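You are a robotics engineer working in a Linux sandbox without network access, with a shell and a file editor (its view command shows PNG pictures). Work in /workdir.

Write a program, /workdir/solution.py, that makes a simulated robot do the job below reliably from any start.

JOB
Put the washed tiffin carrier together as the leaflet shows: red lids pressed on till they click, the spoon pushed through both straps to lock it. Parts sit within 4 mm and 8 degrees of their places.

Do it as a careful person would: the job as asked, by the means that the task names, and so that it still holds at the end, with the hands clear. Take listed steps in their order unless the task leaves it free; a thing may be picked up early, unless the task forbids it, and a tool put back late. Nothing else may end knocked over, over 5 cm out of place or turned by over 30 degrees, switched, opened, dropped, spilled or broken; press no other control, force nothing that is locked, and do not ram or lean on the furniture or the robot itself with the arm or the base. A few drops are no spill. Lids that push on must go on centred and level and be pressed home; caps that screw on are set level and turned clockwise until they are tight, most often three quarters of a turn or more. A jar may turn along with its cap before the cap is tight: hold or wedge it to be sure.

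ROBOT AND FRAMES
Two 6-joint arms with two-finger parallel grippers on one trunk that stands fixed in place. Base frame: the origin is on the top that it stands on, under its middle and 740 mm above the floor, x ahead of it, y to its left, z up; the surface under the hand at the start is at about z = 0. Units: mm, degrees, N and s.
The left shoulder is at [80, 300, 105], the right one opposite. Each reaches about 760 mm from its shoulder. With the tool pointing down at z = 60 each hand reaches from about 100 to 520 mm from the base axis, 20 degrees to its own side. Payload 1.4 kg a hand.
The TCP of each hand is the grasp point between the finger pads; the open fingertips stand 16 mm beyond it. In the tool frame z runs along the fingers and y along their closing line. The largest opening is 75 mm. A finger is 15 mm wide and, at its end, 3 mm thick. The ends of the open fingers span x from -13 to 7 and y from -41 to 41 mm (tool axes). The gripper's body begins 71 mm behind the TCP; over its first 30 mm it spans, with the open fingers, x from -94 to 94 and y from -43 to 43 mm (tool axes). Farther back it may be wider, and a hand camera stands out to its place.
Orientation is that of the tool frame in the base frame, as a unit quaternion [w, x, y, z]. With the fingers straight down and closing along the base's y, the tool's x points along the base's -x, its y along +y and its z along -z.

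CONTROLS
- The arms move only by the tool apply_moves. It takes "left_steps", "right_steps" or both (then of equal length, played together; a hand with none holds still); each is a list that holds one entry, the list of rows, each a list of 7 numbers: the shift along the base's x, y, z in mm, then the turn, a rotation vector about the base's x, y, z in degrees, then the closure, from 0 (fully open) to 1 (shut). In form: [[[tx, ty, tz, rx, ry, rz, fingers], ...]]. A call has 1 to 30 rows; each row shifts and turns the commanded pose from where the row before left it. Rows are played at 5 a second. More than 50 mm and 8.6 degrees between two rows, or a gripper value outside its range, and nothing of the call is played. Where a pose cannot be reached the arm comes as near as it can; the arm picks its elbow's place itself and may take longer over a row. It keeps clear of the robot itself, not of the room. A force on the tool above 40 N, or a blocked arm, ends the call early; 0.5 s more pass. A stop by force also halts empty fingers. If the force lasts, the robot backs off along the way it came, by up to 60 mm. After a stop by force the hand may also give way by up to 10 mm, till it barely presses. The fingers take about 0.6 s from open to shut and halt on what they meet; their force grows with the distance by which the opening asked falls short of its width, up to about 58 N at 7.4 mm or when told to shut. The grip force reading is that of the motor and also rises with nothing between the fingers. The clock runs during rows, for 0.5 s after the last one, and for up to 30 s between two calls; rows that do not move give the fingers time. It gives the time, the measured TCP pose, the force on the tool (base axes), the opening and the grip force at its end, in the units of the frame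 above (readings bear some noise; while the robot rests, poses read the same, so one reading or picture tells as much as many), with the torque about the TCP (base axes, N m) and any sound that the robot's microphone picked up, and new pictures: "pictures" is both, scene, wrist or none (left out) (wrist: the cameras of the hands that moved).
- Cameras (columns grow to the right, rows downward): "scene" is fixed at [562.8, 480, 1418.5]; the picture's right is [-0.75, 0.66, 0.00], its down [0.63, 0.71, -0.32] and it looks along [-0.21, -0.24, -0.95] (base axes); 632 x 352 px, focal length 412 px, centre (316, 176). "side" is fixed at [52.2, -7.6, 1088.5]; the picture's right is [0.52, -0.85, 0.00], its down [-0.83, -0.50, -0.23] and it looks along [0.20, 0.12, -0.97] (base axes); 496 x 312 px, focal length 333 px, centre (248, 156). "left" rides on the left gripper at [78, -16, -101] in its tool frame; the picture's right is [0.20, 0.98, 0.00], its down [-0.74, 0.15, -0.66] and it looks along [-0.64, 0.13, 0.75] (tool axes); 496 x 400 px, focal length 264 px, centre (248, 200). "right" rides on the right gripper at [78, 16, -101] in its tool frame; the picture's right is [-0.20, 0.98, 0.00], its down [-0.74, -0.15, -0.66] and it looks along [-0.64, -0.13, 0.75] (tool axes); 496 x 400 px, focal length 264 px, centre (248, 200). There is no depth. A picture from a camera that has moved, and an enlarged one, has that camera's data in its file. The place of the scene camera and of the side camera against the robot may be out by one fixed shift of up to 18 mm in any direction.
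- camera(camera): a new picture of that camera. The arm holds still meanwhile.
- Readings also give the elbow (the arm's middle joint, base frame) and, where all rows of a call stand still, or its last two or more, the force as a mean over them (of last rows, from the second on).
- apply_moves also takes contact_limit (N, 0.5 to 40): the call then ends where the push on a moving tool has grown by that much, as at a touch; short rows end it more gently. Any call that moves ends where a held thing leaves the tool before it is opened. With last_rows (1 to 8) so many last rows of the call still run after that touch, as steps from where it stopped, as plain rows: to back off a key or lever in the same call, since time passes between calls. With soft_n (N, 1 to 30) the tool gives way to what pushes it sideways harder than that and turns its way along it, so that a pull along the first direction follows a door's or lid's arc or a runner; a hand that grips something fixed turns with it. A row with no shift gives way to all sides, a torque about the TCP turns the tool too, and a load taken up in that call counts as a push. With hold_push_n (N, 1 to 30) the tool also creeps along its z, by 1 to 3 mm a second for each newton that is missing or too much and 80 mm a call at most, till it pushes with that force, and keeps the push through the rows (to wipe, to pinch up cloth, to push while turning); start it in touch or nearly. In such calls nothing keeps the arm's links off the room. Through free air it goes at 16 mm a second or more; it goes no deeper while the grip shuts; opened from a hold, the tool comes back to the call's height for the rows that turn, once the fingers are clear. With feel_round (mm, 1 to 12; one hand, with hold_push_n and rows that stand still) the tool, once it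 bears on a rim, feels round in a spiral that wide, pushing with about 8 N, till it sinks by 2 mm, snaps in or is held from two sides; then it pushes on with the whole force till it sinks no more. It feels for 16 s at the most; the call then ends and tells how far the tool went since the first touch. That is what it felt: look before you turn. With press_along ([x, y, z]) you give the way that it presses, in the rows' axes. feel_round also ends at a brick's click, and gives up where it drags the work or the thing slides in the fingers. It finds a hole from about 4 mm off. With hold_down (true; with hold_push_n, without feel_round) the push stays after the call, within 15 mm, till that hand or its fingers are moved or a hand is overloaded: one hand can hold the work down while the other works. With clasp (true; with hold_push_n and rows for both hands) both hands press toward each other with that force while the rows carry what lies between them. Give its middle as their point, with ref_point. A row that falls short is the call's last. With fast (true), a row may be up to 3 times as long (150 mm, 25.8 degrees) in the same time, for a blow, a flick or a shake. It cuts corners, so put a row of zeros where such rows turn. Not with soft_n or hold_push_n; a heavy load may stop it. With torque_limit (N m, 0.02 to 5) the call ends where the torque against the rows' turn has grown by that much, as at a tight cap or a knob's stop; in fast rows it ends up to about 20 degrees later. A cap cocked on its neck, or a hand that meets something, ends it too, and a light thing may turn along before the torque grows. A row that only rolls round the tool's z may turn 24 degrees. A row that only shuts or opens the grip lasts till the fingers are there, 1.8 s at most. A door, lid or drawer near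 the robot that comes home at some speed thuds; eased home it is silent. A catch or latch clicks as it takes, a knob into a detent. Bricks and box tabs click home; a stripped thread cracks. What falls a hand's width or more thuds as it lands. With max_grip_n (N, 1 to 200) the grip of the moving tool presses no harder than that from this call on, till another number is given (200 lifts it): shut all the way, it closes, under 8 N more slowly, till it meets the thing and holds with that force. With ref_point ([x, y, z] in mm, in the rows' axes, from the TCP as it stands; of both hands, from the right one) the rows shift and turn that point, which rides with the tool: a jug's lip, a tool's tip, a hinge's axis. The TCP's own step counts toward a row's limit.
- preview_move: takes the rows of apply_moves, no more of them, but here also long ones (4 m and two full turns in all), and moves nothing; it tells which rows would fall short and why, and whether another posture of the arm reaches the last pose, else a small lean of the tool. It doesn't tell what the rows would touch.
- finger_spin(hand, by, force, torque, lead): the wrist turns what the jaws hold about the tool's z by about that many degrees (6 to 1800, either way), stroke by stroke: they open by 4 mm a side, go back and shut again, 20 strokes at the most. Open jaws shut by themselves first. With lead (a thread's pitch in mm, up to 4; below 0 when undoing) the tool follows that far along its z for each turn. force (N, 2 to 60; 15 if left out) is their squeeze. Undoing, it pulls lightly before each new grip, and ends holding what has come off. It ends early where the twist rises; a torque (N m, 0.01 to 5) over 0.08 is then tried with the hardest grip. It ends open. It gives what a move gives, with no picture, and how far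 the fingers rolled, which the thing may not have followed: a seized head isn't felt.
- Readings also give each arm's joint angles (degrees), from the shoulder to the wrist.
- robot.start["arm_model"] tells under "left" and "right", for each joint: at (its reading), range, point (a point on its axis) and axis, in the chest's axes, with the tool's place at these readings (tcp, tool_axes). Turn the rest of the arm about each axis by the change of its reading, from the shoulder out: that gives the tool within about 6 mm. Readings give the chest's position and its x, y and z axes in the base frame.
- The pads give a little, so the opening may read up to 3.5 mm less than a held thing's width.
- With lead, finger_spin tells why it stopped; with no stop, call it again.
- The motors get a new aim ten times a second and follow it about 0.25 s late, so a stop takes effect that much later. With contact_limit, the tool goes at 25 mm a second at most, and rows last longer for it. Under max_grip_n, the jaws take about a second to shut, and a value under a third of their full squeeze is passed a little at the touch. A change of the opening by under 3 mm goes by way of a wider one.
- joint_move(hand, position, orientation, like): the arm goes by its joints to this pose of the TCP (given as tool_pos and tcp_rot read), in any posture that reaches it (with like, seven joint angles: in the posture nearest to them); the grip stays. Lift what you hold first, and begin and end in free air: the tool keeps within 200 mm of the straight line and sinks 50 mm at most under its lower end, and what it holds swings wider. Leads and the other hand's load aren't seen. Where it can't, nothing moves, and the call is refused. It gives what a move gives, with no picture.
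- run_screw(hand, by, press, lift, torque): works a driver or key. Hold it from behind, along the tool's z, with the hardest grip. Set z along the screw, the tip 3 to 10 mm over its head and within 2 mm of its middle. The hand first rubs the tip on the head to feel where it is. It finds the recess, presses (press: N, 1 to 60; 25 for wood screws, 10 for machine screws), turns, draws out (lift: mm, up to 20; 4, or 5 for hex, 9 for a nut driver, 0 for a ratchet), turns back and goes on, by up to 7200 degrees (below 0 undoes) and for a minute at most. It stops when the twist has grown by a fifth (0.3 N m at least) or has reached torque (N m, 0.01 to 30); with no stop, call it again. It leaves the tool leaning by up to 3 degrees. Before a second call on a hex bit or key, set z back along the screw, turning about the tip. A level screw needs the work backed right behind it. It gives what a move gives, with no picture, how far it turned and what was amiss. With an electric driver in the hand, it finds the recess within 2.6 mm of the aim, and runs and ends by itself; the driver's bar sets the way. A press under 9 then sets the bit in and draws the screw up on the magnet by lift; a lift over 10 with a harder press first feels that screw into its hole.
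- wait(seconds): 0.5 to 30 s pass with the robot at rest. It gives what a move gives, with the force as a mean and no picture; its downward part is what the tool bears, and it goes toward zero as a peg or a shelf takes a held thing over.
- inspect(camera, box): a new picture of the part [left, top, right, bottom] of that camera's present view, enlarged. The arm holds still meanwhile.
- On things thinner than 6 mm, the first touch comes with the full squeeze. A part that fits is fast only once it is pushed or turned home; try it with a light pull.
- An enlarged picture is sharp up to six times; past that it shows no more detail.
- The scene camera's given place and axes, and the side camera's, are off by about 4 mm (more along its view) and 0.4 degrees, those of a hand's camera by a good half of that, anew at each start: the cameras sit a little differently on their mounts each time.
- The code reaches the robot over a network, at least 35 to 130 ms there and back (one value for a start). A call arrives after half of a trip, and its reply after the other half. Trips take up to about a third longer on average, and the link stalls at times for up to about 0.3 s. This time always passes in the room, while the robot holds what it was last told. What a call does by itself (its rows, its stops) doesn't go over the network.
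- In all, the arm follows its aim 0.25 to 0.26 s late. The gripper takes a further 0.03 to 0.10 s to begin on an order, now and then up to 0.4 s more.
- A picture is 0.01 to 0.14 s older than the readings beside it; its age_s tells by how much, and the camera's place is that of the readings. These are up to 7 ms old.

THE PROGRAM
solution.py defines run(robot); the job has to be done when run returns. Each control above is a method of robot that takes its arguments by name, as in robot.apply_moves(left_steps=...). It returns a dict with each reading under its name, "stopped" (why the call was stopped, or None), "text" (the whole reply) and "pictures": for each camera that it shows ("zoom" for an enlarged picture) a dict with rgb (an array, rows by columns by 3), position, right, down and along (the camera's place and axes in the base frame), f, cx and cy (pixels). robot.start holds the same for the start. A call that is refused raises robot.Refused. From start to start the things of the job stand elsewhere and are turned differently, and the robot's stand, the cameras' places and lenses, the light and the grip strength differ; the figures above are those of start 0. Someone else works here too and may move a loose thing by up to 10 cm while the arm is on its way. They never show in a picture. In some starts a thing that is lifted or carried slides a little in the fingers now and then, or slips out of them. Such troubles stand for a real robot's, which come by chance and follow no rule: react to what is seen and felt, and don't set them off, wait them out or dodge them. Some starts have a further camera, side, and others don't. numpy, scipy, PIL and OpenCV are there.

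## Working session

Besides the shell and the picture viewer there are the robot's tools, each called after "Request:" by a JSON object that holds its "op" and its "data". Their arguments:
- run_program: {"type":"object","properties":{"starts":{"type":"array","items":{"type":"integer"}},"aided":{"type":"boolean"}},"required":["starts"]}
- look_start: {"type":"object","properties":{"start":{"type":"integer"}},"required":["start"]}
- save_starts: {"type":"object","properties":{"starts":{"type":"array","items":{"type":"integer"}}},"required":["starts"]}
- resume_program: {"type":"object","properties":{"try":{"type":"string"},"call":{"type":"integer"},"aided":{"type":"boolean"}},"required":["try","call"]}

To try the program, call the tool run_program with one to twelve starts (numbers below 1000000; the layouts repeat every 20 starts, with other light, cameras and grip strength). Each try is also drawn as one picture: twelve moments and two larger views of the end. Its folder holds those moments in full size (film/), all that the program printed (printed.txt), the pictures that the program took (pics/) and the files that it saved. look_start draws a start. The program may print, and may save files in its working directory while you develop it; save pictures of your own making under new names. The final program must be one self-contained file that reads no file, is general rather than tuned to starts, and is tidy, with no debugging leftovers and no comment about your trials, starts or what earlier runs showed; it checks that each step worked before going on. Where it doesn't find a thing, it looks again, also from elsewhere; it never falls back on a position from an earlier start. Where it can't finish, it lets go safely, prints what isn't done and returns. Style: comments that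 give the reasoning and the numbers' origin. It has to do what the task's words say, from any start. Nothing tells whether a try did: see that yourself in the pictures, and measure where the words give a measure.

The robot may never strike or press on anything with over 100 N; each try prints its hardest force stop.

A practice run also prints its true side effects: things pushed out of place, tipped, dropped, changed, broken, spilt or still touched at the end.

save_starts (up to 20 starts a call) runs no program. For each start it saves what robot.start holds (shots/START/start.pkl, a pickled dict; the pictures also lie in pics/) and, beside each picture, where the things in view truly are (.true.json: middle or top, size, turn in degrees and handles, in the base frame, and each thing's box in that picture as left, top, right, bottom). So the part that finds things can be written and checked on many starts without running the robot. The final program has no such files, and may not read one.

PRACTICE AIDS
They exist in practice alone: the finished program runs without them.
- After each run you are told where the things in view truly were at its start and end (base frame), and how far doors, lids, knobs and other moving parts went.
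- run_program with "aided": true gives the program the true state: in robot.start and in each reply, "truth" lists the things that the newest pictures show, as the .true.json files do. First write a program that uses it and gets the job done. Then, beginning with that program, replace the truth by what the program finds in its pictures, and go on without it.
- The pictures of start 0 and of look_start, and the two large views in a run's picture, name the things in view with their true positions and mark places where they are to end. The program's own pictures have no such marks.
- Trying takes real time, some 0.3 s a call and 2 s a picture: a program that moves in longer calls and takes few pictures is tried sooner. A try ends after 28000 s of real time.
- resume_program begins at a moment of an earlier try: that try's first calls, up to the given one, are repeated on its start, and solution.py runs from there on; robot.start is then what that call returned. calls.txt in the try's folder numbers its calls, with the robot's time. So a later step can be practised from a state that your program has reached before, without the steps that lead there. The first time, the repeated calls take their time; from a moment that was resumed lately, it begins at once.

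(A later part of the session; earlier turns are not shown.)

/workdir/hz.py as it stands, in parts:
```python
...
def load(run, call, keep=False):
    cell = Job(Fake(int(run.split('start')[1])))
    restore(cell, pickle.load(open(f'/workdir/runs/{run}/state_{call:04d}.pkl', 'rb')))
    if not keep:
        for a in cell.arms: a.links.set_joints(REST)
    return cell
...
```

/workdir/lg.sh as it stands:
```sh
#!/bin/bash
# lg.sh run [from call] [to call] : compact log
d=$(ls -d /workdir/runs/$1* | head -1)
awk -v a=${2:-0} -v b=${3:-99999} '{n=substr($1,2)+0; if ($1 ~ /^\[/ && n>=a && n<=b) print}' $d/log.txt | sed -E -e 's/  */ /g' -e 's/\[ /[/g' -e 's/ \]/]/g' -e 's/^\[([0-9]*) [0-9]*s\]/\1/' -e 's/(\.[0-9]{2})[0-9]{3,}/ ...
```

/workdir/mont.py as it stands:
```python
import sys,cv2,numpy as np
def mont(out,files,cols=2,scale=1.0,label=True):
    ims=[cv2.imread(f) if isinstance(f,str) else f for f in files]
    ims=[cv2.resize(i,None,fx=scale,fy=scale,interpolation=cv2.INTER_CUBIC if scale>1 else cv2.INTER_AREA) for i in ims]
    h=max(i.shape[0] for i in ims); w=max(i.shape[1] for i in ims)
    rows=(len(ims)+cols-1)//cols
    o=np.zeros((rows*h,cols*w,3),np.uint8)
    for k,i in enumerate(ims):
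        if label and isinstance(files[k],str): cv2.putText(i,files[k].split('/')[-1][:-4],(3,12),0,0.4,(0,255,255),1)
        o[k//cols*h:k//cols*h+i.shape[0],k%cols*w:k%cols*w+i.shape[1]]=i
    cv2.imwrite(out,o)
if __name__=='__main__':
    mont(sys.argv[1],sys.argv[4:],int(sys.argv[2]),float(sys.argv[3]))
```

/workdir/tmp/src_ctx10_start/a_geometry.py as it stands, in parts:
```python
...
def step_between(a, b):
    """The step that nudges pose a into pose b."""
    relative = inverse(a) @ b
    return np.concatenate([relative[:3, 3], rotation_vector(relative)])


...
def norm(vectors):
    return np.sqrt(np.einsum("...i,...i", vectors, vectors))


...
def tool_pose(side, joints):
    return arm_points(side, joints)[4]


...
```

View /workdir/tmp/a.png

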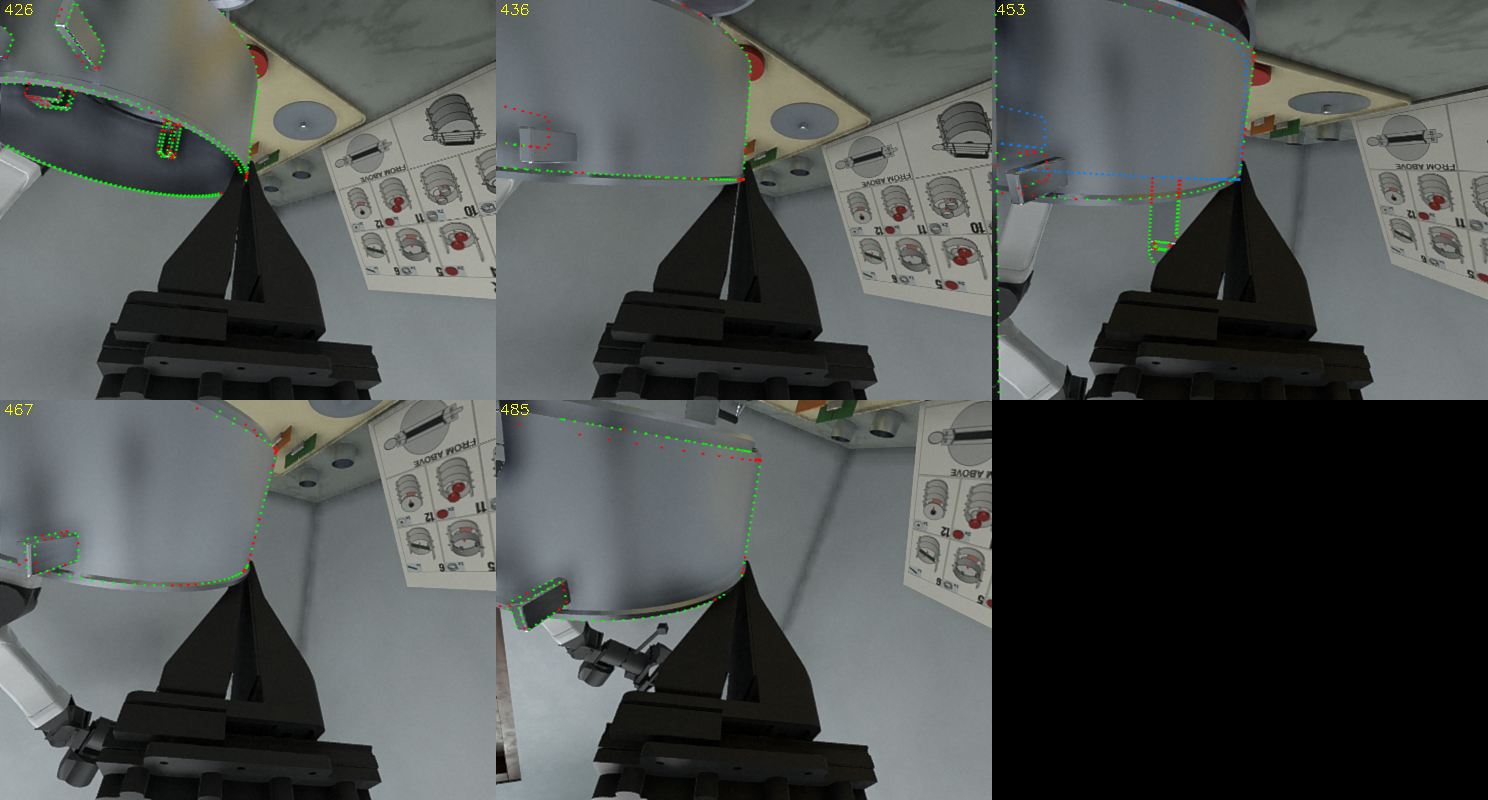

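```bash
cd /workdir && W=150 ./lg.sh 025_start23 360 406 | cut -c1-130; cat > tmp/t8.py <<'EOF'
from hz import *
np.set_printoptions(suppress=True, precision=1, linewidth=200)
for f in sorted(glob.glob('runs/025_start23/state_*.pkl'))[:22]:
    d = pickle.load(open(f,'rb')); print(f[-8:-4], *[ (d['joints'][k], (d['arms'][k][0]-d['joints'][k])) for k in (0,)])
EOF
python3 tmp/t8.py
```

```text
361 see 361 red lid: OK 0.81/1/108 0.81/0/108 [0.2 -0.1 -0.3 0. 0.2 0.1] sd [0.6 0.4 0.5]
361 see 361 two-well tin: OK 0.77/6/311 0.77/1/310 [-1.3 -0.8 0.8 -0. 0. -0.2] sd [0.8 0.8 0.6]
361 see 361 pot: OK 0.77/1/118 [0.1 0.1 0.2 -0. 0. -0.] sd [0.5 0.3 0.5]
361 see 361 frame: OK 0.69/0/331 [0.1 0.1 0. 0. -0. -0.] sd [0.3 0.5 0.4]
362 glide r z=91.6 miss [0.3 1.9 2.4] 1.0 F [1. 1. -3.] 
363 glide r z=91.6 miss [0.8 1.4 0.6] 0.5 F [2. 8. 3.] 
364 glide r z=67.1 miss [0.3 0.2 -1.9] 0.3 F [1. 4. 2.] 
365 glide r z=42.6 miss [-0.6 1.4 -1.] 0.2 F [0. 3. 1.] 
367 see 367 red lid: OK 0.88/3/89 [0.1 -0.1 -0.5 -0. 0.1 0.1] sd [0.5 0.3 0.4]
367 see 367 two-well tin: OK 0.78/1/304 0.78/1/306 [-0.2 0.1 0.1 0.2 -0. -0.1] sd [0.6 0.7 0.6]
367 see 367 red lid: OK 0.98/0/75 [-0.1 0.1 -0.1 0.2 0. -0.] sd [0.4 0.6 0.5]
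367 see 367 frame: OK 0.75/1/270 [-0. -0.1 -0.1 0. -0.1 0.1] sd [0.2 0.4 0.3]
368 glide r z=42.7 miss [-0.5 1.6 1.2] 0.3 F [2. 6. 1.] 
369 glide r z=42.7 miss [-1.3 -1.9 -1.5] 0.3 F [-1. -5. -2.] 
370 glide r z=42.7 miss [0.1 1.4 1.1] 0.3 F [1. 2. -1.] 
371 glide r z=42.7 miss [-0.5 -2.2 -1.8] 0.5 F [-1. -4. -1.] 
372 glide r z=42.7 miss [0.3 2.3 1.9] 0.5 F [1. 8. 2.] 
373 glide r z=42.7 miss [0.4 0.7 0.7] 0.5 F [1. 3. -1.] 
374 glide r z=40.5 miss [-0.1 0.1 -1.6] 0.3 F [-0. 3. 1.] 
375 glide r z=38.4 miss [-0.6 -0.7 -2.6] 0.2 F [-0. -2. 1.] 
376 glide r z=36.2 miss [0.1 -0.5 -0.4] 0.4 F [0. 2. 1.] 
377 glide r z=34.1 miss [-0.2 -0.4 -0.4] 0.4 F [-0. 2. 1.] 
378 glide r z=31.9 miss [0.1 -0.1 -1.4] 0.5 F [-0. -1. 2.] 
379 glide r z=29.8 miss [-0.5 -0.6 -1.3] 0.4 F [0. -0. 2.] 
380 reply {'heard': 'snap'}
380 glide r z=27.7 miss [-0.1 -0.6 -1.] 0.4 F [1. 4. 6.] 
386 glide r z=81.2 miss [-0.6 -0.4 1.] 0.2 F [0. 0. -2.] 
387 glide r z=111.2 miss [0.3 1. 1.4] 0.3 F [-0. 0. -2.] 
387 PUT deep tin cpu 42 MB 248
387 fetch deep tin left lack 0.0 seat [11.2 11.2] [451.97 329.7 4.] tilt 36.0 [-7.03 -58.52 57.06]
387 PICK left deep tin
393 see 393 deep tin: OK 0.82/3/357 0.81/3/357 [0. 0.4 1.1 -0.3 -0.2 -0.] sd [1.7 2.2 1.]
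394 glide l z=121.1 miss [3.3 -1.4 2.5] 3.9 F [8. 3. 3.] 
395 glide l z=121.1 miss [2.3 -0.7 1.6] 2.5 F [7. 3. 2.] 
396 glide l z=121.1 miss [1.9 -0.4 1.3] 1.4 F [8. 2. 2.] 
397 glide l z=121.1 miss [1.7 -0.2 0.2] 1.2 F [3. 1. -1.] 
398 glide l z=121.1 miss [-0.5 -0.8 -2.8] 1.0 F [0. 0. -2.] 
399 glide l z=121.1 miss [0.6 -2.1 -3.9] 1.0 F [4. 0. -1.] 
400 glide l z=109.4 miss [2.9 -1.6 -5.1] 0.9 F [7. 2. 2.] 
401 glide l z=97.7 miss [2.4 -2.1 -5.5] 1.0 F [4. 1. 1.] 
402 glide l z=86.0 miss [2.6 -1.7 -4.2] 1.1 F [6. 3. 1.] 
404 see 404 deep tin: OK 0.80/2/385 0.81/1/386 [-0.5 -0. 0.9 -0.1 0. 0.1] sd [0.9 0.8 0.7]
405 glide l z=86.0 miss [1.6 -1.9 -4.4] 1.0 F [7. 3. 2.] 
406 glide l z=86.0 miss [2.2 -2.1 -3.8] 1.0 F [6. 2. 1.] 
0074 (array([  0.2, -14.9,  49.7,  26. ,  89.7,  -0.4]), array([-0.2, -0.1,  0.3, -1. ,  0.3,  0.4]))
0094 (array([  0.3, -15.1,  50.1,  25.8,  89.9,  -0.5]), array([-0.3,  0.1, -0.1, -0.8,  0.1,  0.5]))
0121 (array([  0.4, -15.1,  50.1,  25.7,  90.1,  -0.5]), array([-0.4,  0.1, -0.1, -0.7, -0.1,  0.5]))
0138 (array([-25.2,  -0. , 108.7,  68.3,  54.9, -87.4]), array([ 0. , -0.2, -0.3,  1. , -0.1, -0.4]))
0188 (array([ 25.7, -22.3, 127. ,  49.8,  68.4, -40.2]), array([ 0.2, -0.3, -0.2,  0.7, -0. ,  0. ]))
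0208 (array([  0.1, -14.6,  49.6,  25.5,  89.5,  -0.5]), array([-0.1, -0.4,  0.4, -0.5,  0.5,  0.5]))
0238 (array([  0.2, -14.5,  49.4,  25.6,  89.7,  -0.5]), array([-0.2, -0.5,  0.6, -0.6,  0.3,  0.5]))
0255 (array([  0.2, -14.6,  49.6,  25.4,  89.9,  -0.5]), array([-0.2, -0.4,  0.4, -0.4,  0.1,  0.5]))
0283 (array([  0.2, -14.6,  49.5,  25.5,  89.9,  -0.4]), array([-0.2, -0.4,  0.5, -0.5,  0.1,  0.4]))
0301 (array([17.4, 39.3, 63. , 77. , 89.7, 99.3]), array([ 0. , -0.4, -0.2,  1. ,  0. ,  0. ]))
0332 (array([  44.1,   -8.6,  115.2,   77.6,   83.6, -110.6]), array([-2.8,  0.3, -0.9,  1.3, -3.6, -4.3]))
0350 (array([ -3. , -10.8,  39.8,  34.6,  85.5,   1.8]), array([ 3. , -4.2, 10.2, -9.6,  4.5, -1.8]))
0387 (array([ -2.9, -11.2,  40.6,  34.2,  85.8,   2.1]), array([ 2.9, -3.8,  9.4, -9.2,  4.2, -2.1]))
0418 (array([-15.6,  32.9,  62.1,  75.7,  56.8, -76.8]), array([-0.9, -1.8,  3.5, -2.9, -3. , -0.4]))
0463 (array([ 13.5, -23.8,  92.6,  75.4,  48.7, -50.1]), array([-1.7, -2.1,  2.7, -3.3, -2.4,  0.5]))
0465 (array([ 13.5, -23.7,  92.5,  75.6,  48.6, -50.3]), array([-1.7, -2.2,  2.8, -3.5, -2.4,  0.8]))
0467 (array([ 13.5, -23.7,  92.5,  75.6,  48.6, -50.3]), array([-1.7, -2.2,  2.8, -3.5, -2.4,  0.8]))
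```

```bash
cd /workdir && W=150 ./lg.sh 025_start23 301 335 | cut -c1-130; cat > tmp/t8.py <<'EOF'
from hz import *
np.set_printoptions(suppress=True, precision=1, linewidth=200)
for run in sorted(glob.glob('runs/025_*')):
    o=[]
    for f in sorted(glob.glob(run+'/state_*.pkl')):
        d = pickle.load(open(f,'rb'))
        for k in (0,1):
            e = step_between(tool_pose(1-2*k, d['joints'][k]), tool_pose(1-2*k, d['arms'][k][0]))
            if norm(e[:3])>9 or norm(e[3:])>3: o.append(f"{f[-8:-4]}{'lr'[k]}:{norm(e[:3]):.0f}/{norm(e[3:]):.0f}")
    print(run, *o)
EOF
python3 tmp/t8.py; grep -rhn "joints allow\|times; it" runs/0*/log.txt runs/0*/printed.txt | cut -c1-300 | head -5
```

```text
301 glide l z=78.6 miss [-1.2 0.3 2.6] 0.3 F [-0. 0. -2.] 
301 width 50.4
301 PLACE left red lid
303 see 303 red lid: OK 0.93/1/106 [-0. 1. 0.2 -0.5 -0.2 0.] sd [0.6 1.7 1.]
303 way 21 0 2.11
306 see 306 two-well tin: OK 0.85/1/225 [0.8 0.2 0.3 0.2 -0.1 -0.3] sd [1.1 1. 0.8]
306 see 306 pot: OK 0.86/1/161 [-0.3 -0.1 -0.1 0.1 -0.1 0.] sd [0.5 0.5 0.6]
306 see 306 pot: OK 0.95/0/140 [0.2 0.2 -0. -0.1 -0.1 -0.] sd [0.7 0.8 0.6]
306 see 306 frame: OK 0.85/1/232 [0.1 -0.1 -0.1 0.1 0. 0.1] sd [0.5 0.4 0.5]
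306 way 21 0 2.16
310 see 310 red lid: OK 0.88/0/106 [0. 0.1 -0.1 0.1 -0.3 0.] sd [0.2 0.5 0.7]
310 see 310 two-well tin: OK 0.80/6/330 0.80/1/331 [1.4 -2.1 -0.2 -0.2 -0.1 -0.2] sd [1.1 1.1 0.8]
310 see 310 pot: OK 0.73/1/114 [-0.2 0. -0.1 -0.2 0. -0.1] sd [0.4 0.3 0.6]
310 see 310 frame: OK 0.75/6/328 [0.4 -0.4 0.4 -0. 0.1 0.2] sd [0.3 0.4 0.5]
311 glide l z=91.1 miss [-0.2 -0.6 0.6] 0.4 F [2. -3. 2.] 
312 glide l z=66.6 miss [-0.7 -1.6 0.3] 0.2 F [-1. 0. 2.] 
313 glide l z=42.1 miss [0. -3.5 -1.3] 0.9 F [-2. -0. 12.] 
315 see 315 red lid: OK 0.47/4/88 0.89/4/95 [-0.2 -1.2 -0.2 -12.7 1.2 0.1] sd [0.1 0.4 0.6]
315 see 315 two-well tin: OK 0.75/12/285 0.77/13/285 [0.8 -0.3 0.5 0.5 0.1 -0.3] sd [0.6 0.6 0.6]
315 see 315 pot: OK 0.89/8/170 [-0.4 -0.4 0.9 -0.2 0.2 0.] sd [0.4 0.4 0.5]
315 see 315 frame: OK 0.79/16/178 [0.1 -0.8 -0.5 0.2 0.3 0.2] sd [0.2 0.3 0.3]
316 glide l z=42.2 miss [-0.4 -3.2 -1.9] 3.0 F [-4. -0. 10.] 
317 glide l z=42.2 miss [-0.2 -3.2 -0.8] 2.9 F [-1. -2. 12.] 
318 glide l z=42.2 miss [-0.2 -3. -0.8] 2.9 F [-1. -2. 10.] 
319 glide l z=42.2 miss [-0.3 -3. -0.6] 2.1 F [0. -2. 11.] 
320 glide l z=42.2 miss [-0.2 -2.9 -0.6] 2.1 F [-0. -2. 11.] 
321 glide l z=42.2 miss [-0.2 -2.9 -0.5] 2.1 F [0. -2. 11.] 
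322 glide l z=40.0 miss [0.9 -1.7 -1.3] 2.2 F [-2. 1. 16.] 
323 glide l z=37.9 miss [6.1 0.8 -0.7] 1.3 F [1. -0. 13.] 
324 glide l z=35.7 miss [2.5 -0.3 -0.4] 1.4 F [-2. 0. 13.] 
325 glide l z=33.6 miss [1.1 0.4 -0.8] 1.3 F [0. 0. 18.] 
326 glide l z=31.5 miss [1. 0.8 -1.6] 1.3 F [-2. 2. 17.] 
328 reply {'heard': 'snap'}
331 glide l z=77.0 miss [3.1 0.4 0.7] 3.1 F [1. -0. -4.] 
332 glide l z=107.0 miss [-1.6 -4.4 0.1] 3.9 F [-0. -1. -2.] 
332 truth pickle pot lid [236.0, 156.0, 36.0] -67.0 0 [31.0, 42.0] belief [237.43 155.67 31.17] 120.9
332 PUT red lid cpu 39 MB 248
332 fetch red lid right lack 0.0 seat [1.65 1.65] [355.36 -218.27 4.] tilt 20.0 [-2.81 1.25 19.93]
332 PICK right red lid
runs/025_start21
runs/025_start23 0332l:2/4 0350l:3/4 0387l:4/4 0418l:2/3 0463l:3/3 0465l:3/3 0467l:3/3
runs/025_start24
runs/025_start25
runs/025_start27
runs/025_start28
runs/025_start30
runs/025_start32
runs/025_start34
runs/025_start36 1158l:10/4 1161l:10/3 1163l:9/3 1165l:9/3
4:[4 10s]   reply {'3.45 times; it has an f, cx and cy of its own': ''}
5:[5 10s]   reply {'3.45 times; it has an f, cx and cy of its own': ''}
6:[6 10s]   reply {'3.45 times; it has an f, cx and cy of its own': ''}
7:[7 10s]   reply {'3.45 times; it has an f, cx and cy of its own': ''}
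8:[8 10s]   reply {'3.45 times; it has an f, cx and cy of its own': ''}
```

```bash
cd /workdir && grep -n "TROUBLE\|move \|PUT\|after" runs/025_start30/log.txt | sed -E 's/  */ /g' | cut -c1-130 | sed -n 10,40p; grep -n "TROUBLE\|move \|PUT\|after" runs/025_start32/log.txt | sed -E 's/  */ /g' | cut -c1-130 | sed -n 10,30p
```

```text
319:[311 422s] PUT deep tin cpu 36 MB 248
377:[372 497s] after True [0.1 0.42 0.47 0.44]
379:[372 497s] PUT long divider cpu 40 MB 248
381:[372 497s] move long divider right 0.0 [170. 120. 0.] 0.0 0
413:[413 550s] after True [-0. 0.92 0.08 0.04]
702:[609 761s] TROUBLE the long divider doesn't go into its place
708:[616 771s] TROUBLE the long divider sits badly in the hand
725:[638 800s] after True [-0.01 0.78 0.05 0.42]
874:[748 929s] after True [0.02 0.44 0.19 0.06]
877:[748 929s] PUT short divider cpu 103 MB 248
879:[748 929s] move short divider right 0.0 [150. 100. 0.] 0.0 0
913:[791 986s] after True [2.7 5.48 4.33 0.12]
917:[796 1000s] TROUBLE the short divider isn't where it was
929:[823 1032s] TROUBLE the short divider isn't where it was
936:[862 1101s] TROUBLE the short divider isn't where it was
943:[873 1121s] TROUBLE the short divider isn't where it was
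955:[919 1204s] TROUBLE the short divider isn't where it was
962:[951 1257s] TROUBLE the short divider isn't where it was
969:[989 1318s] TROUBLE the short divider isn't where it was
976:[1024 1375s] TROUBLE the short divider isn't where it was
988: save_state(self); say('PUT', seat.kind.name, 'cpu', round(time.process_time()), 'MB', resource.getrusage(0).ru_maxrss // 1024
268:[280 367s] after True [-0.01 0.99 0.1 0. ]
270:[280 367s] PUT red lid cpu 35 MB 255
321:[325 419s] PUT red lid cpu 38 MB 255
375:[373 479s] PUT deep tin cpu 41 MB 255
433:[432 544s] after True [0.15 0.24 0.14 0.02]
435:[432 544s] PUT long divider cpu 46 MB 255
437:[432 544s] move long divider right 0.0 [130. 100. 0.] 0.0 0
473:[477 599s] after True [0.13 6.93 6.34 0.12]
477:[482 613s] TROUBLE the long divider isn't where it was
484:[493 631s] TROUBLE the long divider isn't where it was
496:[511 656s] TROUBLE the long divider isn't where it was
503:[523 677s] TROUBLE the long divider isn't where it was
510:[534 695s] TROUBLE the long divider isn't where it was
517:[545 713s] TROUBLE the long divider isn't where it was
524:[556 730s] TROUBLE the long divider isn't where it was
531:[567 748s] TROUBLE the long divider isn't where it was
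543: save_state(self); say('PUT', seat.kind.name, 'cpu', round(time.process_time()), 'MB', resource.getrusage(0).ru_maxrss // 1024
```

```bash
cd /workdir && W=150 ./lg.sh 025_start32 450 483 | cut -c1-130;  W=150 ./lg.sh 025_start30 770 797 | cut -c1-130; S=1 C=3 python3 vs.py 025_start32 460 466 477 482
```

```text
450 glide r z=42.3 miss [0.2 1. -2.1] 0.2 F [-2. 0. 2.] 
451 glide r z=39.3 miss [1.8 0.5 0.1] 0.3 F [2. 0. 2.] 
452 glide r z=39.3 miss [0.7 0.5 0.3] 0.2 F [-1. -0. 0.] 
454 glide r z=69.0 miss [-2.7 -1.2 -2.1] 0.6 F [-3. -1. -2.] 
455 glide r z=99.0 miss [-1.5 -0.3 0.7] 0.3 F [-8. -2. -2.] 
455 width 2.0
455 PLACE right long divider
457 see 457 long divider: OK 0.95/2/105 [1.2 -0.4 -1.1 -0.4 -0.6 0.2] sd [2. 0.6 1.5]
457 way 0 0 12.0
461 see 461 long divider: OK 0.95/1/106 [0.5 -0. -0.4 -0.1 -0.3 0.1] sd [1. 0.2 1.2]
462 glide r z=60.0 miss [-0.3 -1.9 1.3] 0.2 F [0. -2. -2.] 
463 glide r z=42.0 miss [0. 2.2 2.1] 0.5 F [1. 7. 0.] 
464 glide r z=24.0 miss [-0.1 1. -0.9] 0.3 F [-0. 0. 1.] 
465 glide r z=6.0 miss [0.4 1.1 0.1] 0.3 F [-0. 0. 0.] 
467 see 467 long divider: OK 0.89/1/107 [-0. 0.1 0.1 0.1 -0.1 -0.] sd [0.9 0.2 1.1]
468 glide r z=4.0 miss [0.4 0.4 -2.1] 0.5 F [-1. -1. 2.] 
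469 glide r z=2.0 miss [-0. -2.2 -0.7] 0.3 F [-1. -7. -1.] 
470 glide r z=-0.0 miss [-0.1 0.2 -0.9] 0.3 F [-1. 4. 6.] 
471 glide r z=-2.0 miss [-0.9 0.3 -1.8] 0.6 F [-1. 4. 9.] 
474 glide r z=66.8 miss [0. -0.1 1.5] 0.1 F [-0. 1. -3.] 
475 glide r z=96.8 miss [1.1 -1.3 2.7] 0.3 F [0. -0. -2.] 
477 see 477 long divider: OK 0.59/32/190 0.75/3/204 [5.9 -4.9 0. -6. 2. -0.] sd [2.8 2.9 1.5]
477 after True [0.13 6.93 6.34 0.12]
477 fetch long divider left lack 0.0 seat [0. -2.73] [135.04 95.91 0.13] tilt 9.99 [-31.56 0. 34.97]
477 PICK left long divider
482 see 482 long divider: NO 0.43/9/195 0.43/4/195 [-6.8 -3. -6.4 0.1 1.7 0.9] sd [3.4 1.8 3.8]
482 TROUBLE the long divider isn't where it was
773 see 773 short divider: OK 0.96/1/107 [0.2 -0.1 -0.3 -0. -0.3 0.1] sd [1. 0.2 0.9]
774 glide r z=60.0 miss [0.1 2.2 2.2] 0.4 F [0. 1. -0.] 
775 glide r z=60.0 miss [-0.3 1.6 1.] 0.3 F [-0. -2. -2.] 
776 glide r z=42.0 miss [0.1 0.3 -1.] 0.2 F [-1. -0. 2.] 
777 glide r z=24.0 miss [-1. -0.2 0.6] 0.2 F [-1. 0. 2.] 
778 glide r z=6.0 miss [0.3 -0.1 0.1] 0.3 F [-0. -1. 2.] 
780 see 780 short divider: OK 0.95/0/106 [0.2 0. -0.2 0. 0. 0.] sd [0.8 0.2 0.9]
781 glide r z=4.0 miss [0.3 -0.6 -0.2] 0.4 F [0. 2. 1.] 
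782 glide r z=2.0 miss [0.8 1. -0.2] 0.5 F [-1. -2. 2.] 
783 glide r z=0.0 miss [-0.1 0.4 -0.9] 0.4 F [-1. -7. 2.] 
784 glide r z=-2.0 miss [-0.3 0.5 -2.4] 0.4 F [-0. 2. 8.] 
785 glide r z=-4.0 miss [0.2 0.6 -3.3] 0.4 F [-1. 1. 13.] 
788 glide r z=65.2 miss [-0.8 -0.2 1.8] 0.1 F [-1. 0. -2.] 
789 glide r z=95.2 miss [0.1 -0.3 1.8] 0.0 F [1. 0. -2.] 
791 see 791 short divider: OK 0.61/13/197 0.70/2/198 [-3.1 4.8 2.9 -3.7 -2.2 0.1] sd [2.5 2.5 1.]
791 after True [2.7 5.48 4.33 0.12]
791 fetch short divider left lack 0.0 seat [9.67 1.56] [147.22 104.32 2.7] tilt 20.00 [-25.08 0. 35.43]
791 PICK left short divider
796 see 796 short divider: NO 0.45/3/194 0.44/3/194 [2.4 -1.2 2.1 0.1 -1.1 -0.4] sd [3.3 1.2 3.8]
796 TROUBLE the short divider isn't where it was
```

View /workdir/tmp/a.png

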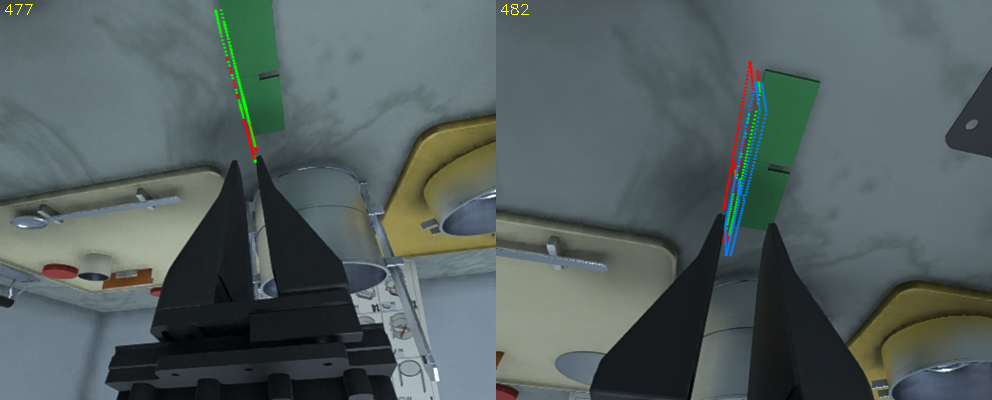

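```bash
cd /workdir && W=150 ./lg.sh 025_start30 428 500 | grep -v "two-well\|frame:" | cut -c1-120; W=150 ./lg.sh 025_start30 500 750 | grep  "enter\|way\|fetch\|watch" | cut -c1-120
```

```text
428 glide l z=37.9 miss [0.6 -1.6 1.6] 0.5 F [-0. 0. 2.] 
429 glide l z=34.9 miss [0.2 0.7 0.1] 0.2 F [1. -0. 2.] 
431 glide l z=64.6 miss [0. 0.8 0.6] 0.2 F [-0. -1. -3.] 
432 glide l z=94.6 miss [-0.8 0.2 -0.2] 0.4 F [-1. -0. -3.] 
432 width 2.0
432 PLACE left long divider
434 see 434 long divider: OK 0.94/0/60 [0.2 -0.1 0.1 0.1 -0.7 -0.1] sd [2. 0.6 1.2]
434 way 3 0 2.47
438 see 438 deep tin: OK 0.77/1/435 0.77/0/435 [-0.1 0.4 0.3 0.1 0.1 0.2] sd [1.1 1.2 0.9]
438 way 3 0 1.95
439 watch 21 0.53
442 see 442 deep tin: OK 0.83/4/481 0.83/0/480 [1.2 0.4 -0. 0.1 0. 0.2] sd [0.9 0.8 0.7]
443 see 443 deep tin: OK 0.80/3/440 0.81/2/442 [-1. -0.7 0.9 0.4 -0.2 -0.1] sd [2. 1.9 1.9]
443 see 443 long divider: OK 0.95/2/172 [-1.4 0.2 -0. -0.1 0.8 0.5] sd [1. 0.6 1.2]
444 glide l z=123.6 miss [-0. 0.3 -0.5] 0.3 F [4. -2. 3.] 
445 glide l z=102.1 miss [1. 0.5 -0.1] 0.4 F [4. -2. 2.] 
446 glide l z=80.6 miss [0.4 0.5 -0.4] 0.3 F [3. -2. 2.] 
448 see 448 deep tin: OK 0.79/1/382 0.79/0/382 [0.1 -0. 0.2 0.1 0. 0.1] sd [0.6 0.6 0.6]
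449 see 449 deep tin: OK 0.81/1/364 0.80/1/364 [-0.1 0. -0.1 0.1 0. 0.] sd [0.2 0.4 0.2]
449 see 449 long divider: OK 0.89/2/154 [-0.1 -0. -0.4 0.2 0.2 0.1] sd [0.3 0.4 0.4]
450 glide l z=80.6 miss [0.1 0.2 -0.7] 0.1 F [-4. 0. -2.] 
451 glide l z=79.5 miss [-0. 0.6 0.2] 0.1 F [2. -2. 2.] 
452 glide l z=78.3 miss [-1.1 0.4 -0.7] 0.3 F [-2. -0. 1.] 
453 glide l z=77.2 miss [0.1 -0.1 -0.7] 0.0 F [2. -1. 1.] 
454 glide l z=76.1 miss [0.6 0.2 -0.2] 0.1 F [3. -2. 5.] 
455 glide l z=74.9 miss [0.8 0.5 -0.9] 0.2 F [-3. 1. 4.] 
456 glide l z=73.8 miss [0.4 -0.1 -0.6] 0.4 F [-1. 1. 7.] 
457 glide l z=72.6 miss [1.4 0.8 -0.3] 0.6 F [4. -0. 7.] 
459 see 459 deep tin: OK 0.82/9/350 0.81/4/349 [-1.4 0.8 0.4 -0.3 -0.2 0.1] sd [0.9 0.9 0.5]
460 see 460 deep tin: OK 0.78/7/352 0.78/5/354 [0.6 0.1 -0. -0.1 -0.5 -0.2] sd [1. 0.9 0.8]
460 see 460 long divider: OK 0.77/27/119 0.90/1/120 [1. 0.7 1.3 1. -2.7 0.3] sd [0.3 0.5 0.4]
460 enter 26.0 0 False [22.34 0.49 3.86 0.42]
461 glide l z=80.7 miss [-2.8 3.3 1.8] 0.6 F [-4. 2. -2.] 
463 see 463 deep tin: OK 0.82/16/388 0.83/0/390 [0.9 -1. -0.2 0. -0.1 -0.5] sd [0.5 0.5 0.4]
464 see 464 deep tin: OK 0.80/3/356 0.81/0/357 [0.2 0.1 0.2 -0. 0. -0.1] sd [0.2 0.4 0.2]
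464 see 464 long divider: OK 0.87/1/144 [-0.4 0.5 -0.2 0.5 0.2 0.5] sd [0.5 1.1 0.4]
465 glide l z=80.7 miss [-0.5 -0.9 0.3] 0.5 F [-4. -0. -2.] 
466 glide l z=80.7 miss [0.3 -0.5 0.1] 0.4 F [-3. 1. -1.] 
467 glide l z=80.7 miss [0.4 -0.7 0.3] 0.5 F [1. -1. 2.] 
468 glide l z=80.7 miss [0.6 -0.2 0.3] 0.6 F [-3. 1. -2.] 
469 glide l z=80.7 miss [-0.3 -0.5 -0.1] 0.2 F [-3. 1. -2.] 
470 glide l z=80.7 miss [-0. 0.1 -0.1] 0.2 F [-1. 1. 1.] 
471 glide l z=79.5 miss [-0.3 0.8 1.] 0.2 F [4. -0. 1.] 
472 glide l z=78.4 miss [-0.5 -0. 0.5] 0.1 F [4. -1. 2.] 
473 glide l z=77.3 miss [0. 0.8 -0.6] 0.3 F [5. -1. 5.] 
474 glide l z=76.1 miss [-0.2 -0.2 -1.3] 0.2 F [5. -2. 8.] 
475 glide l z=75.0 miss [-0.4 -0.1 -1.8] 0.3 F [-3. 1. 6.] 
476 glide l z=73.8 miss [-0.1 0.4 -2.5] 0.3 F [0. -1. 10.] 
478 see 478 deep tin: OK 0.85/5/425 0.84/2/426 [1.2 -0.8 -0.8 -0. 0. -0.3] sd [0.9 0.9 0.5]
479 see 479 deep tin: OK 0.79/2/359 0.79/1/358 [-0.1 0.4 -0.1 -0. 0.1 0.] sd [0.4 0.5 0.2]
479 see 479 long divider: OK 0.86/1/120 [-0.3 -0.1 0.1 0.1 0. -0.1] sd [0.4 0.8 0.4]
479 enter 26.0 1 True [25.5 1.19 0.97 0.03]
480 glide l z=80.6 miss [-0.5 0. -0.1] 0.1 F [-6. 2. -3.] 
482 see 482 deep tin: OK 0.82/3/440 0.82/0/440 [0.4 -0.4 -0.1 -0. -0. 0.] sd [0.3 0.3 0.3]
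483 see 483 deep tin: OK 0.78/1/360 0.80/0/359 [-0.2 -0. -0. -0. -0. -0.] sd [0.2 0.3 0.1]
483 see 483 long divider: OK 0.88/7/148 [0.7 -0.2 -0.4 -0.1 -0.1 -0.4] sd [0.3 0.8 0.3]
484 glide l z=80.6 miss [0.6 -0.3 0.3] 0.2 F [-3. 1. -2.] 
485 glide l z=80.6 miss [-0.1 0.4 -0.1] 0.2 F [-4. 2. -3.] 
486 glide l z=79.4 miss [0.6 -0.3 0.9] 0.2 F [4. -2. 2.] 
487 glide l z=78.3 miss [-0.4 0.3 -0.7] 0.2 F [-5. 1. -2.] 
488 glide l z=77.1 miss [-0.3 -0.4 -0.9] 0.3 F [2. -3. 6.] 
489 glide l z=76.0 miss [-0.2 -0.6 -1.6] 0.2 F [-3. -1. 5.] 
490 glide l z=74.8 miss [0.1 0.2 -1.2] 0.2 F [-0. 1. 6.] 
491 glide l z=73.7 miss [0.2 0.7 -1.5] 0.3 F [-0. 1. 7.] 
492 glide l z=72.6 miss [0.2 -0.2 0.2] 0.4 F [-0. 0. 8.] 
494 see 494 deep tin: OK 0.84/7/425 0.83/5/417 [-0.9 0.5 -0. -0.2 -0.3 0.2] sd [0.9 0.9 0.5]
495 see 495 deep tin: OK 0.81/3/351 0.81/2/353 [-0.3 0.1 0.1 -0.1 -0.1 -0.1] sd [0.8 0.7 0.6]
495 see 495 long divider: OK 0.80/27/116 0.90/0/119 [1.2 0.2 1.3 0.4 -2.8 0.2] sd [0.4 0.7 0.4]
495 enter 26.0 2 False [22.19 1.02 3.9 0.09]
496 glide l z=80.5 miss [-0. 0.8 2.3] 0.5 F [-4. 4. -3.] 
498 see 498 deep tin: OK 0.84/3/416 0.83/1/418 [-0. 0.2 0.1 -0.1 -0.1 0.2] sd [0.4 0.4 0.4]
499 see 499 deep tin: OK 0.81/1/357 0.80/1/354 [-0.1 0.1 0.1 -0.1 -0. -0.] sd [0.2 0.4 0.2]
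499 see 499 long divider: OK 0.89/0/138 [0.2 0.1 -0. 0.1 -0. 0.1] sd [0.5 1.2 0.5]
500 glide l z=80.5 miss [-0.3 -0.1 2.1] 0.3 F [1. 0. -1.] 
510 enter 26.0 3 True [25.37 0.64 0.75 0.23]
529 enter 26.0 4 True [25.46 0.68 0.45 0.13]
542 enter 26.0 5 True [25.66 0.15 0.56 0.03]
557 enter 26.0 6 True [25.54 0.57 0.61 0.19]
574 enter 26.0 7 True [25.77 0.54 0.63 0.08]
590 enter 26.0 8 False [23.15 0.95 3.17 0.38]
605 enter 26.0 9 True [27.83 2.05 1.04 0.07]
618 way 0 0 12.0
638 fetch long divider left lack 0.0 seat [-0.45 -inf] [170.38 119.68 -0.01] tilt 15.99 [-20.48 0. 35.31]
656 way 3 0 -0.47
660 way 3 0 -0.44
662 watch 21 0.57
686 enter 26.0 0 True [25.39 0.62 0.64 0.21]
704 enter 26.0 1 True [25.43 0.95 0.5 0.22]
722 enter 26.0 2 True [25.44 1.26 0.5 0.16]
736 enter 26.0 3 True [21.57 0.48 0.64 0.17]
748 fetch short divider right lack 6.43 seat [9.66 1.57] [447.01 -179.91 4.] tilt 42.0 [-24.02 0. 34.57]
```

```bash
cd /workdir && S=1.5 C=2 python3 vs.py 025_start30 541 542 && cp tmp/a.png tmp/b.png && RAW=1 S=1.5 C=2 python3 vs.py 025_start30 541 542 && python3 -c "
import cv2,numpy as np
cv2.imwrite('/workdir/tmp/a.png', np.vstack([cv2.imread('/workdir/tmp/a.png'), cv2.imread('/workdir/tmp/b.png')]))"; for s in 21 24 25 27 28 32 34 36; do echo $s $(grep -h "enter 2[68]\|enter 14" runs/025_start$s/log.txt | sed -E 's/.*enter ([0-9.]*) ([0-9]) ([TF]).*\[ *([0-9.]*) +([0-9.]*) +([0-9.]*).*/\1:\2\3 \4,\6;/'); done
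```

```text
21 26.0:0F 22.41,0.54; 28.0:0F 22.65,0.43; 14.0:0T 13.6,0.08; 14.0:1F 9.82,0.56;
24 26.0:0T 24.53,0.73; 26.0:1F 23.04,1.96; 26.0:0F 22.28,0.79;
25 26.0:0F 20.6,1.11; 28.0:0F 24.48,1.47; 14.0:0F 10.1,1.9; 28.0:0T 27.49,0.91; 28.0:1T 27.41,0.65; 28.0:2F 23.87,1.14; 14.0:0F 8.5,1.15;
27 26.0:0T 25.89,0.33; 26.0:1F 19.72,0.52; 28.0:0F 23.78,0.4; 14.0:0T 13.71,0.26; 14.0:1F 7.86,0.81;
28 26.0:0F 21.71,0.74; 28.0:0F 23.57,0.76; 14.0:0T 13.87,0.65; 14.0:1T 13.81,1.11; 14.0:2T 13.69,1.14; 14.0:3T 13.6,0.79; 14.0:4F 8.04,0.82;
32
34 26.0:0F 19.37,0.36; 28.0:0F 22.38,0.31; 14.0:0F 9.14,0.28;
36 26.0:0T 25.91,0.28; 26.0:1T 25.86,0.26; 26.0:2T 25.93,0.1; 26.0:3F 19.99,0.45; 28.0:0F 24.21,0.39; 14.0:0F 9.59,0.45;
```

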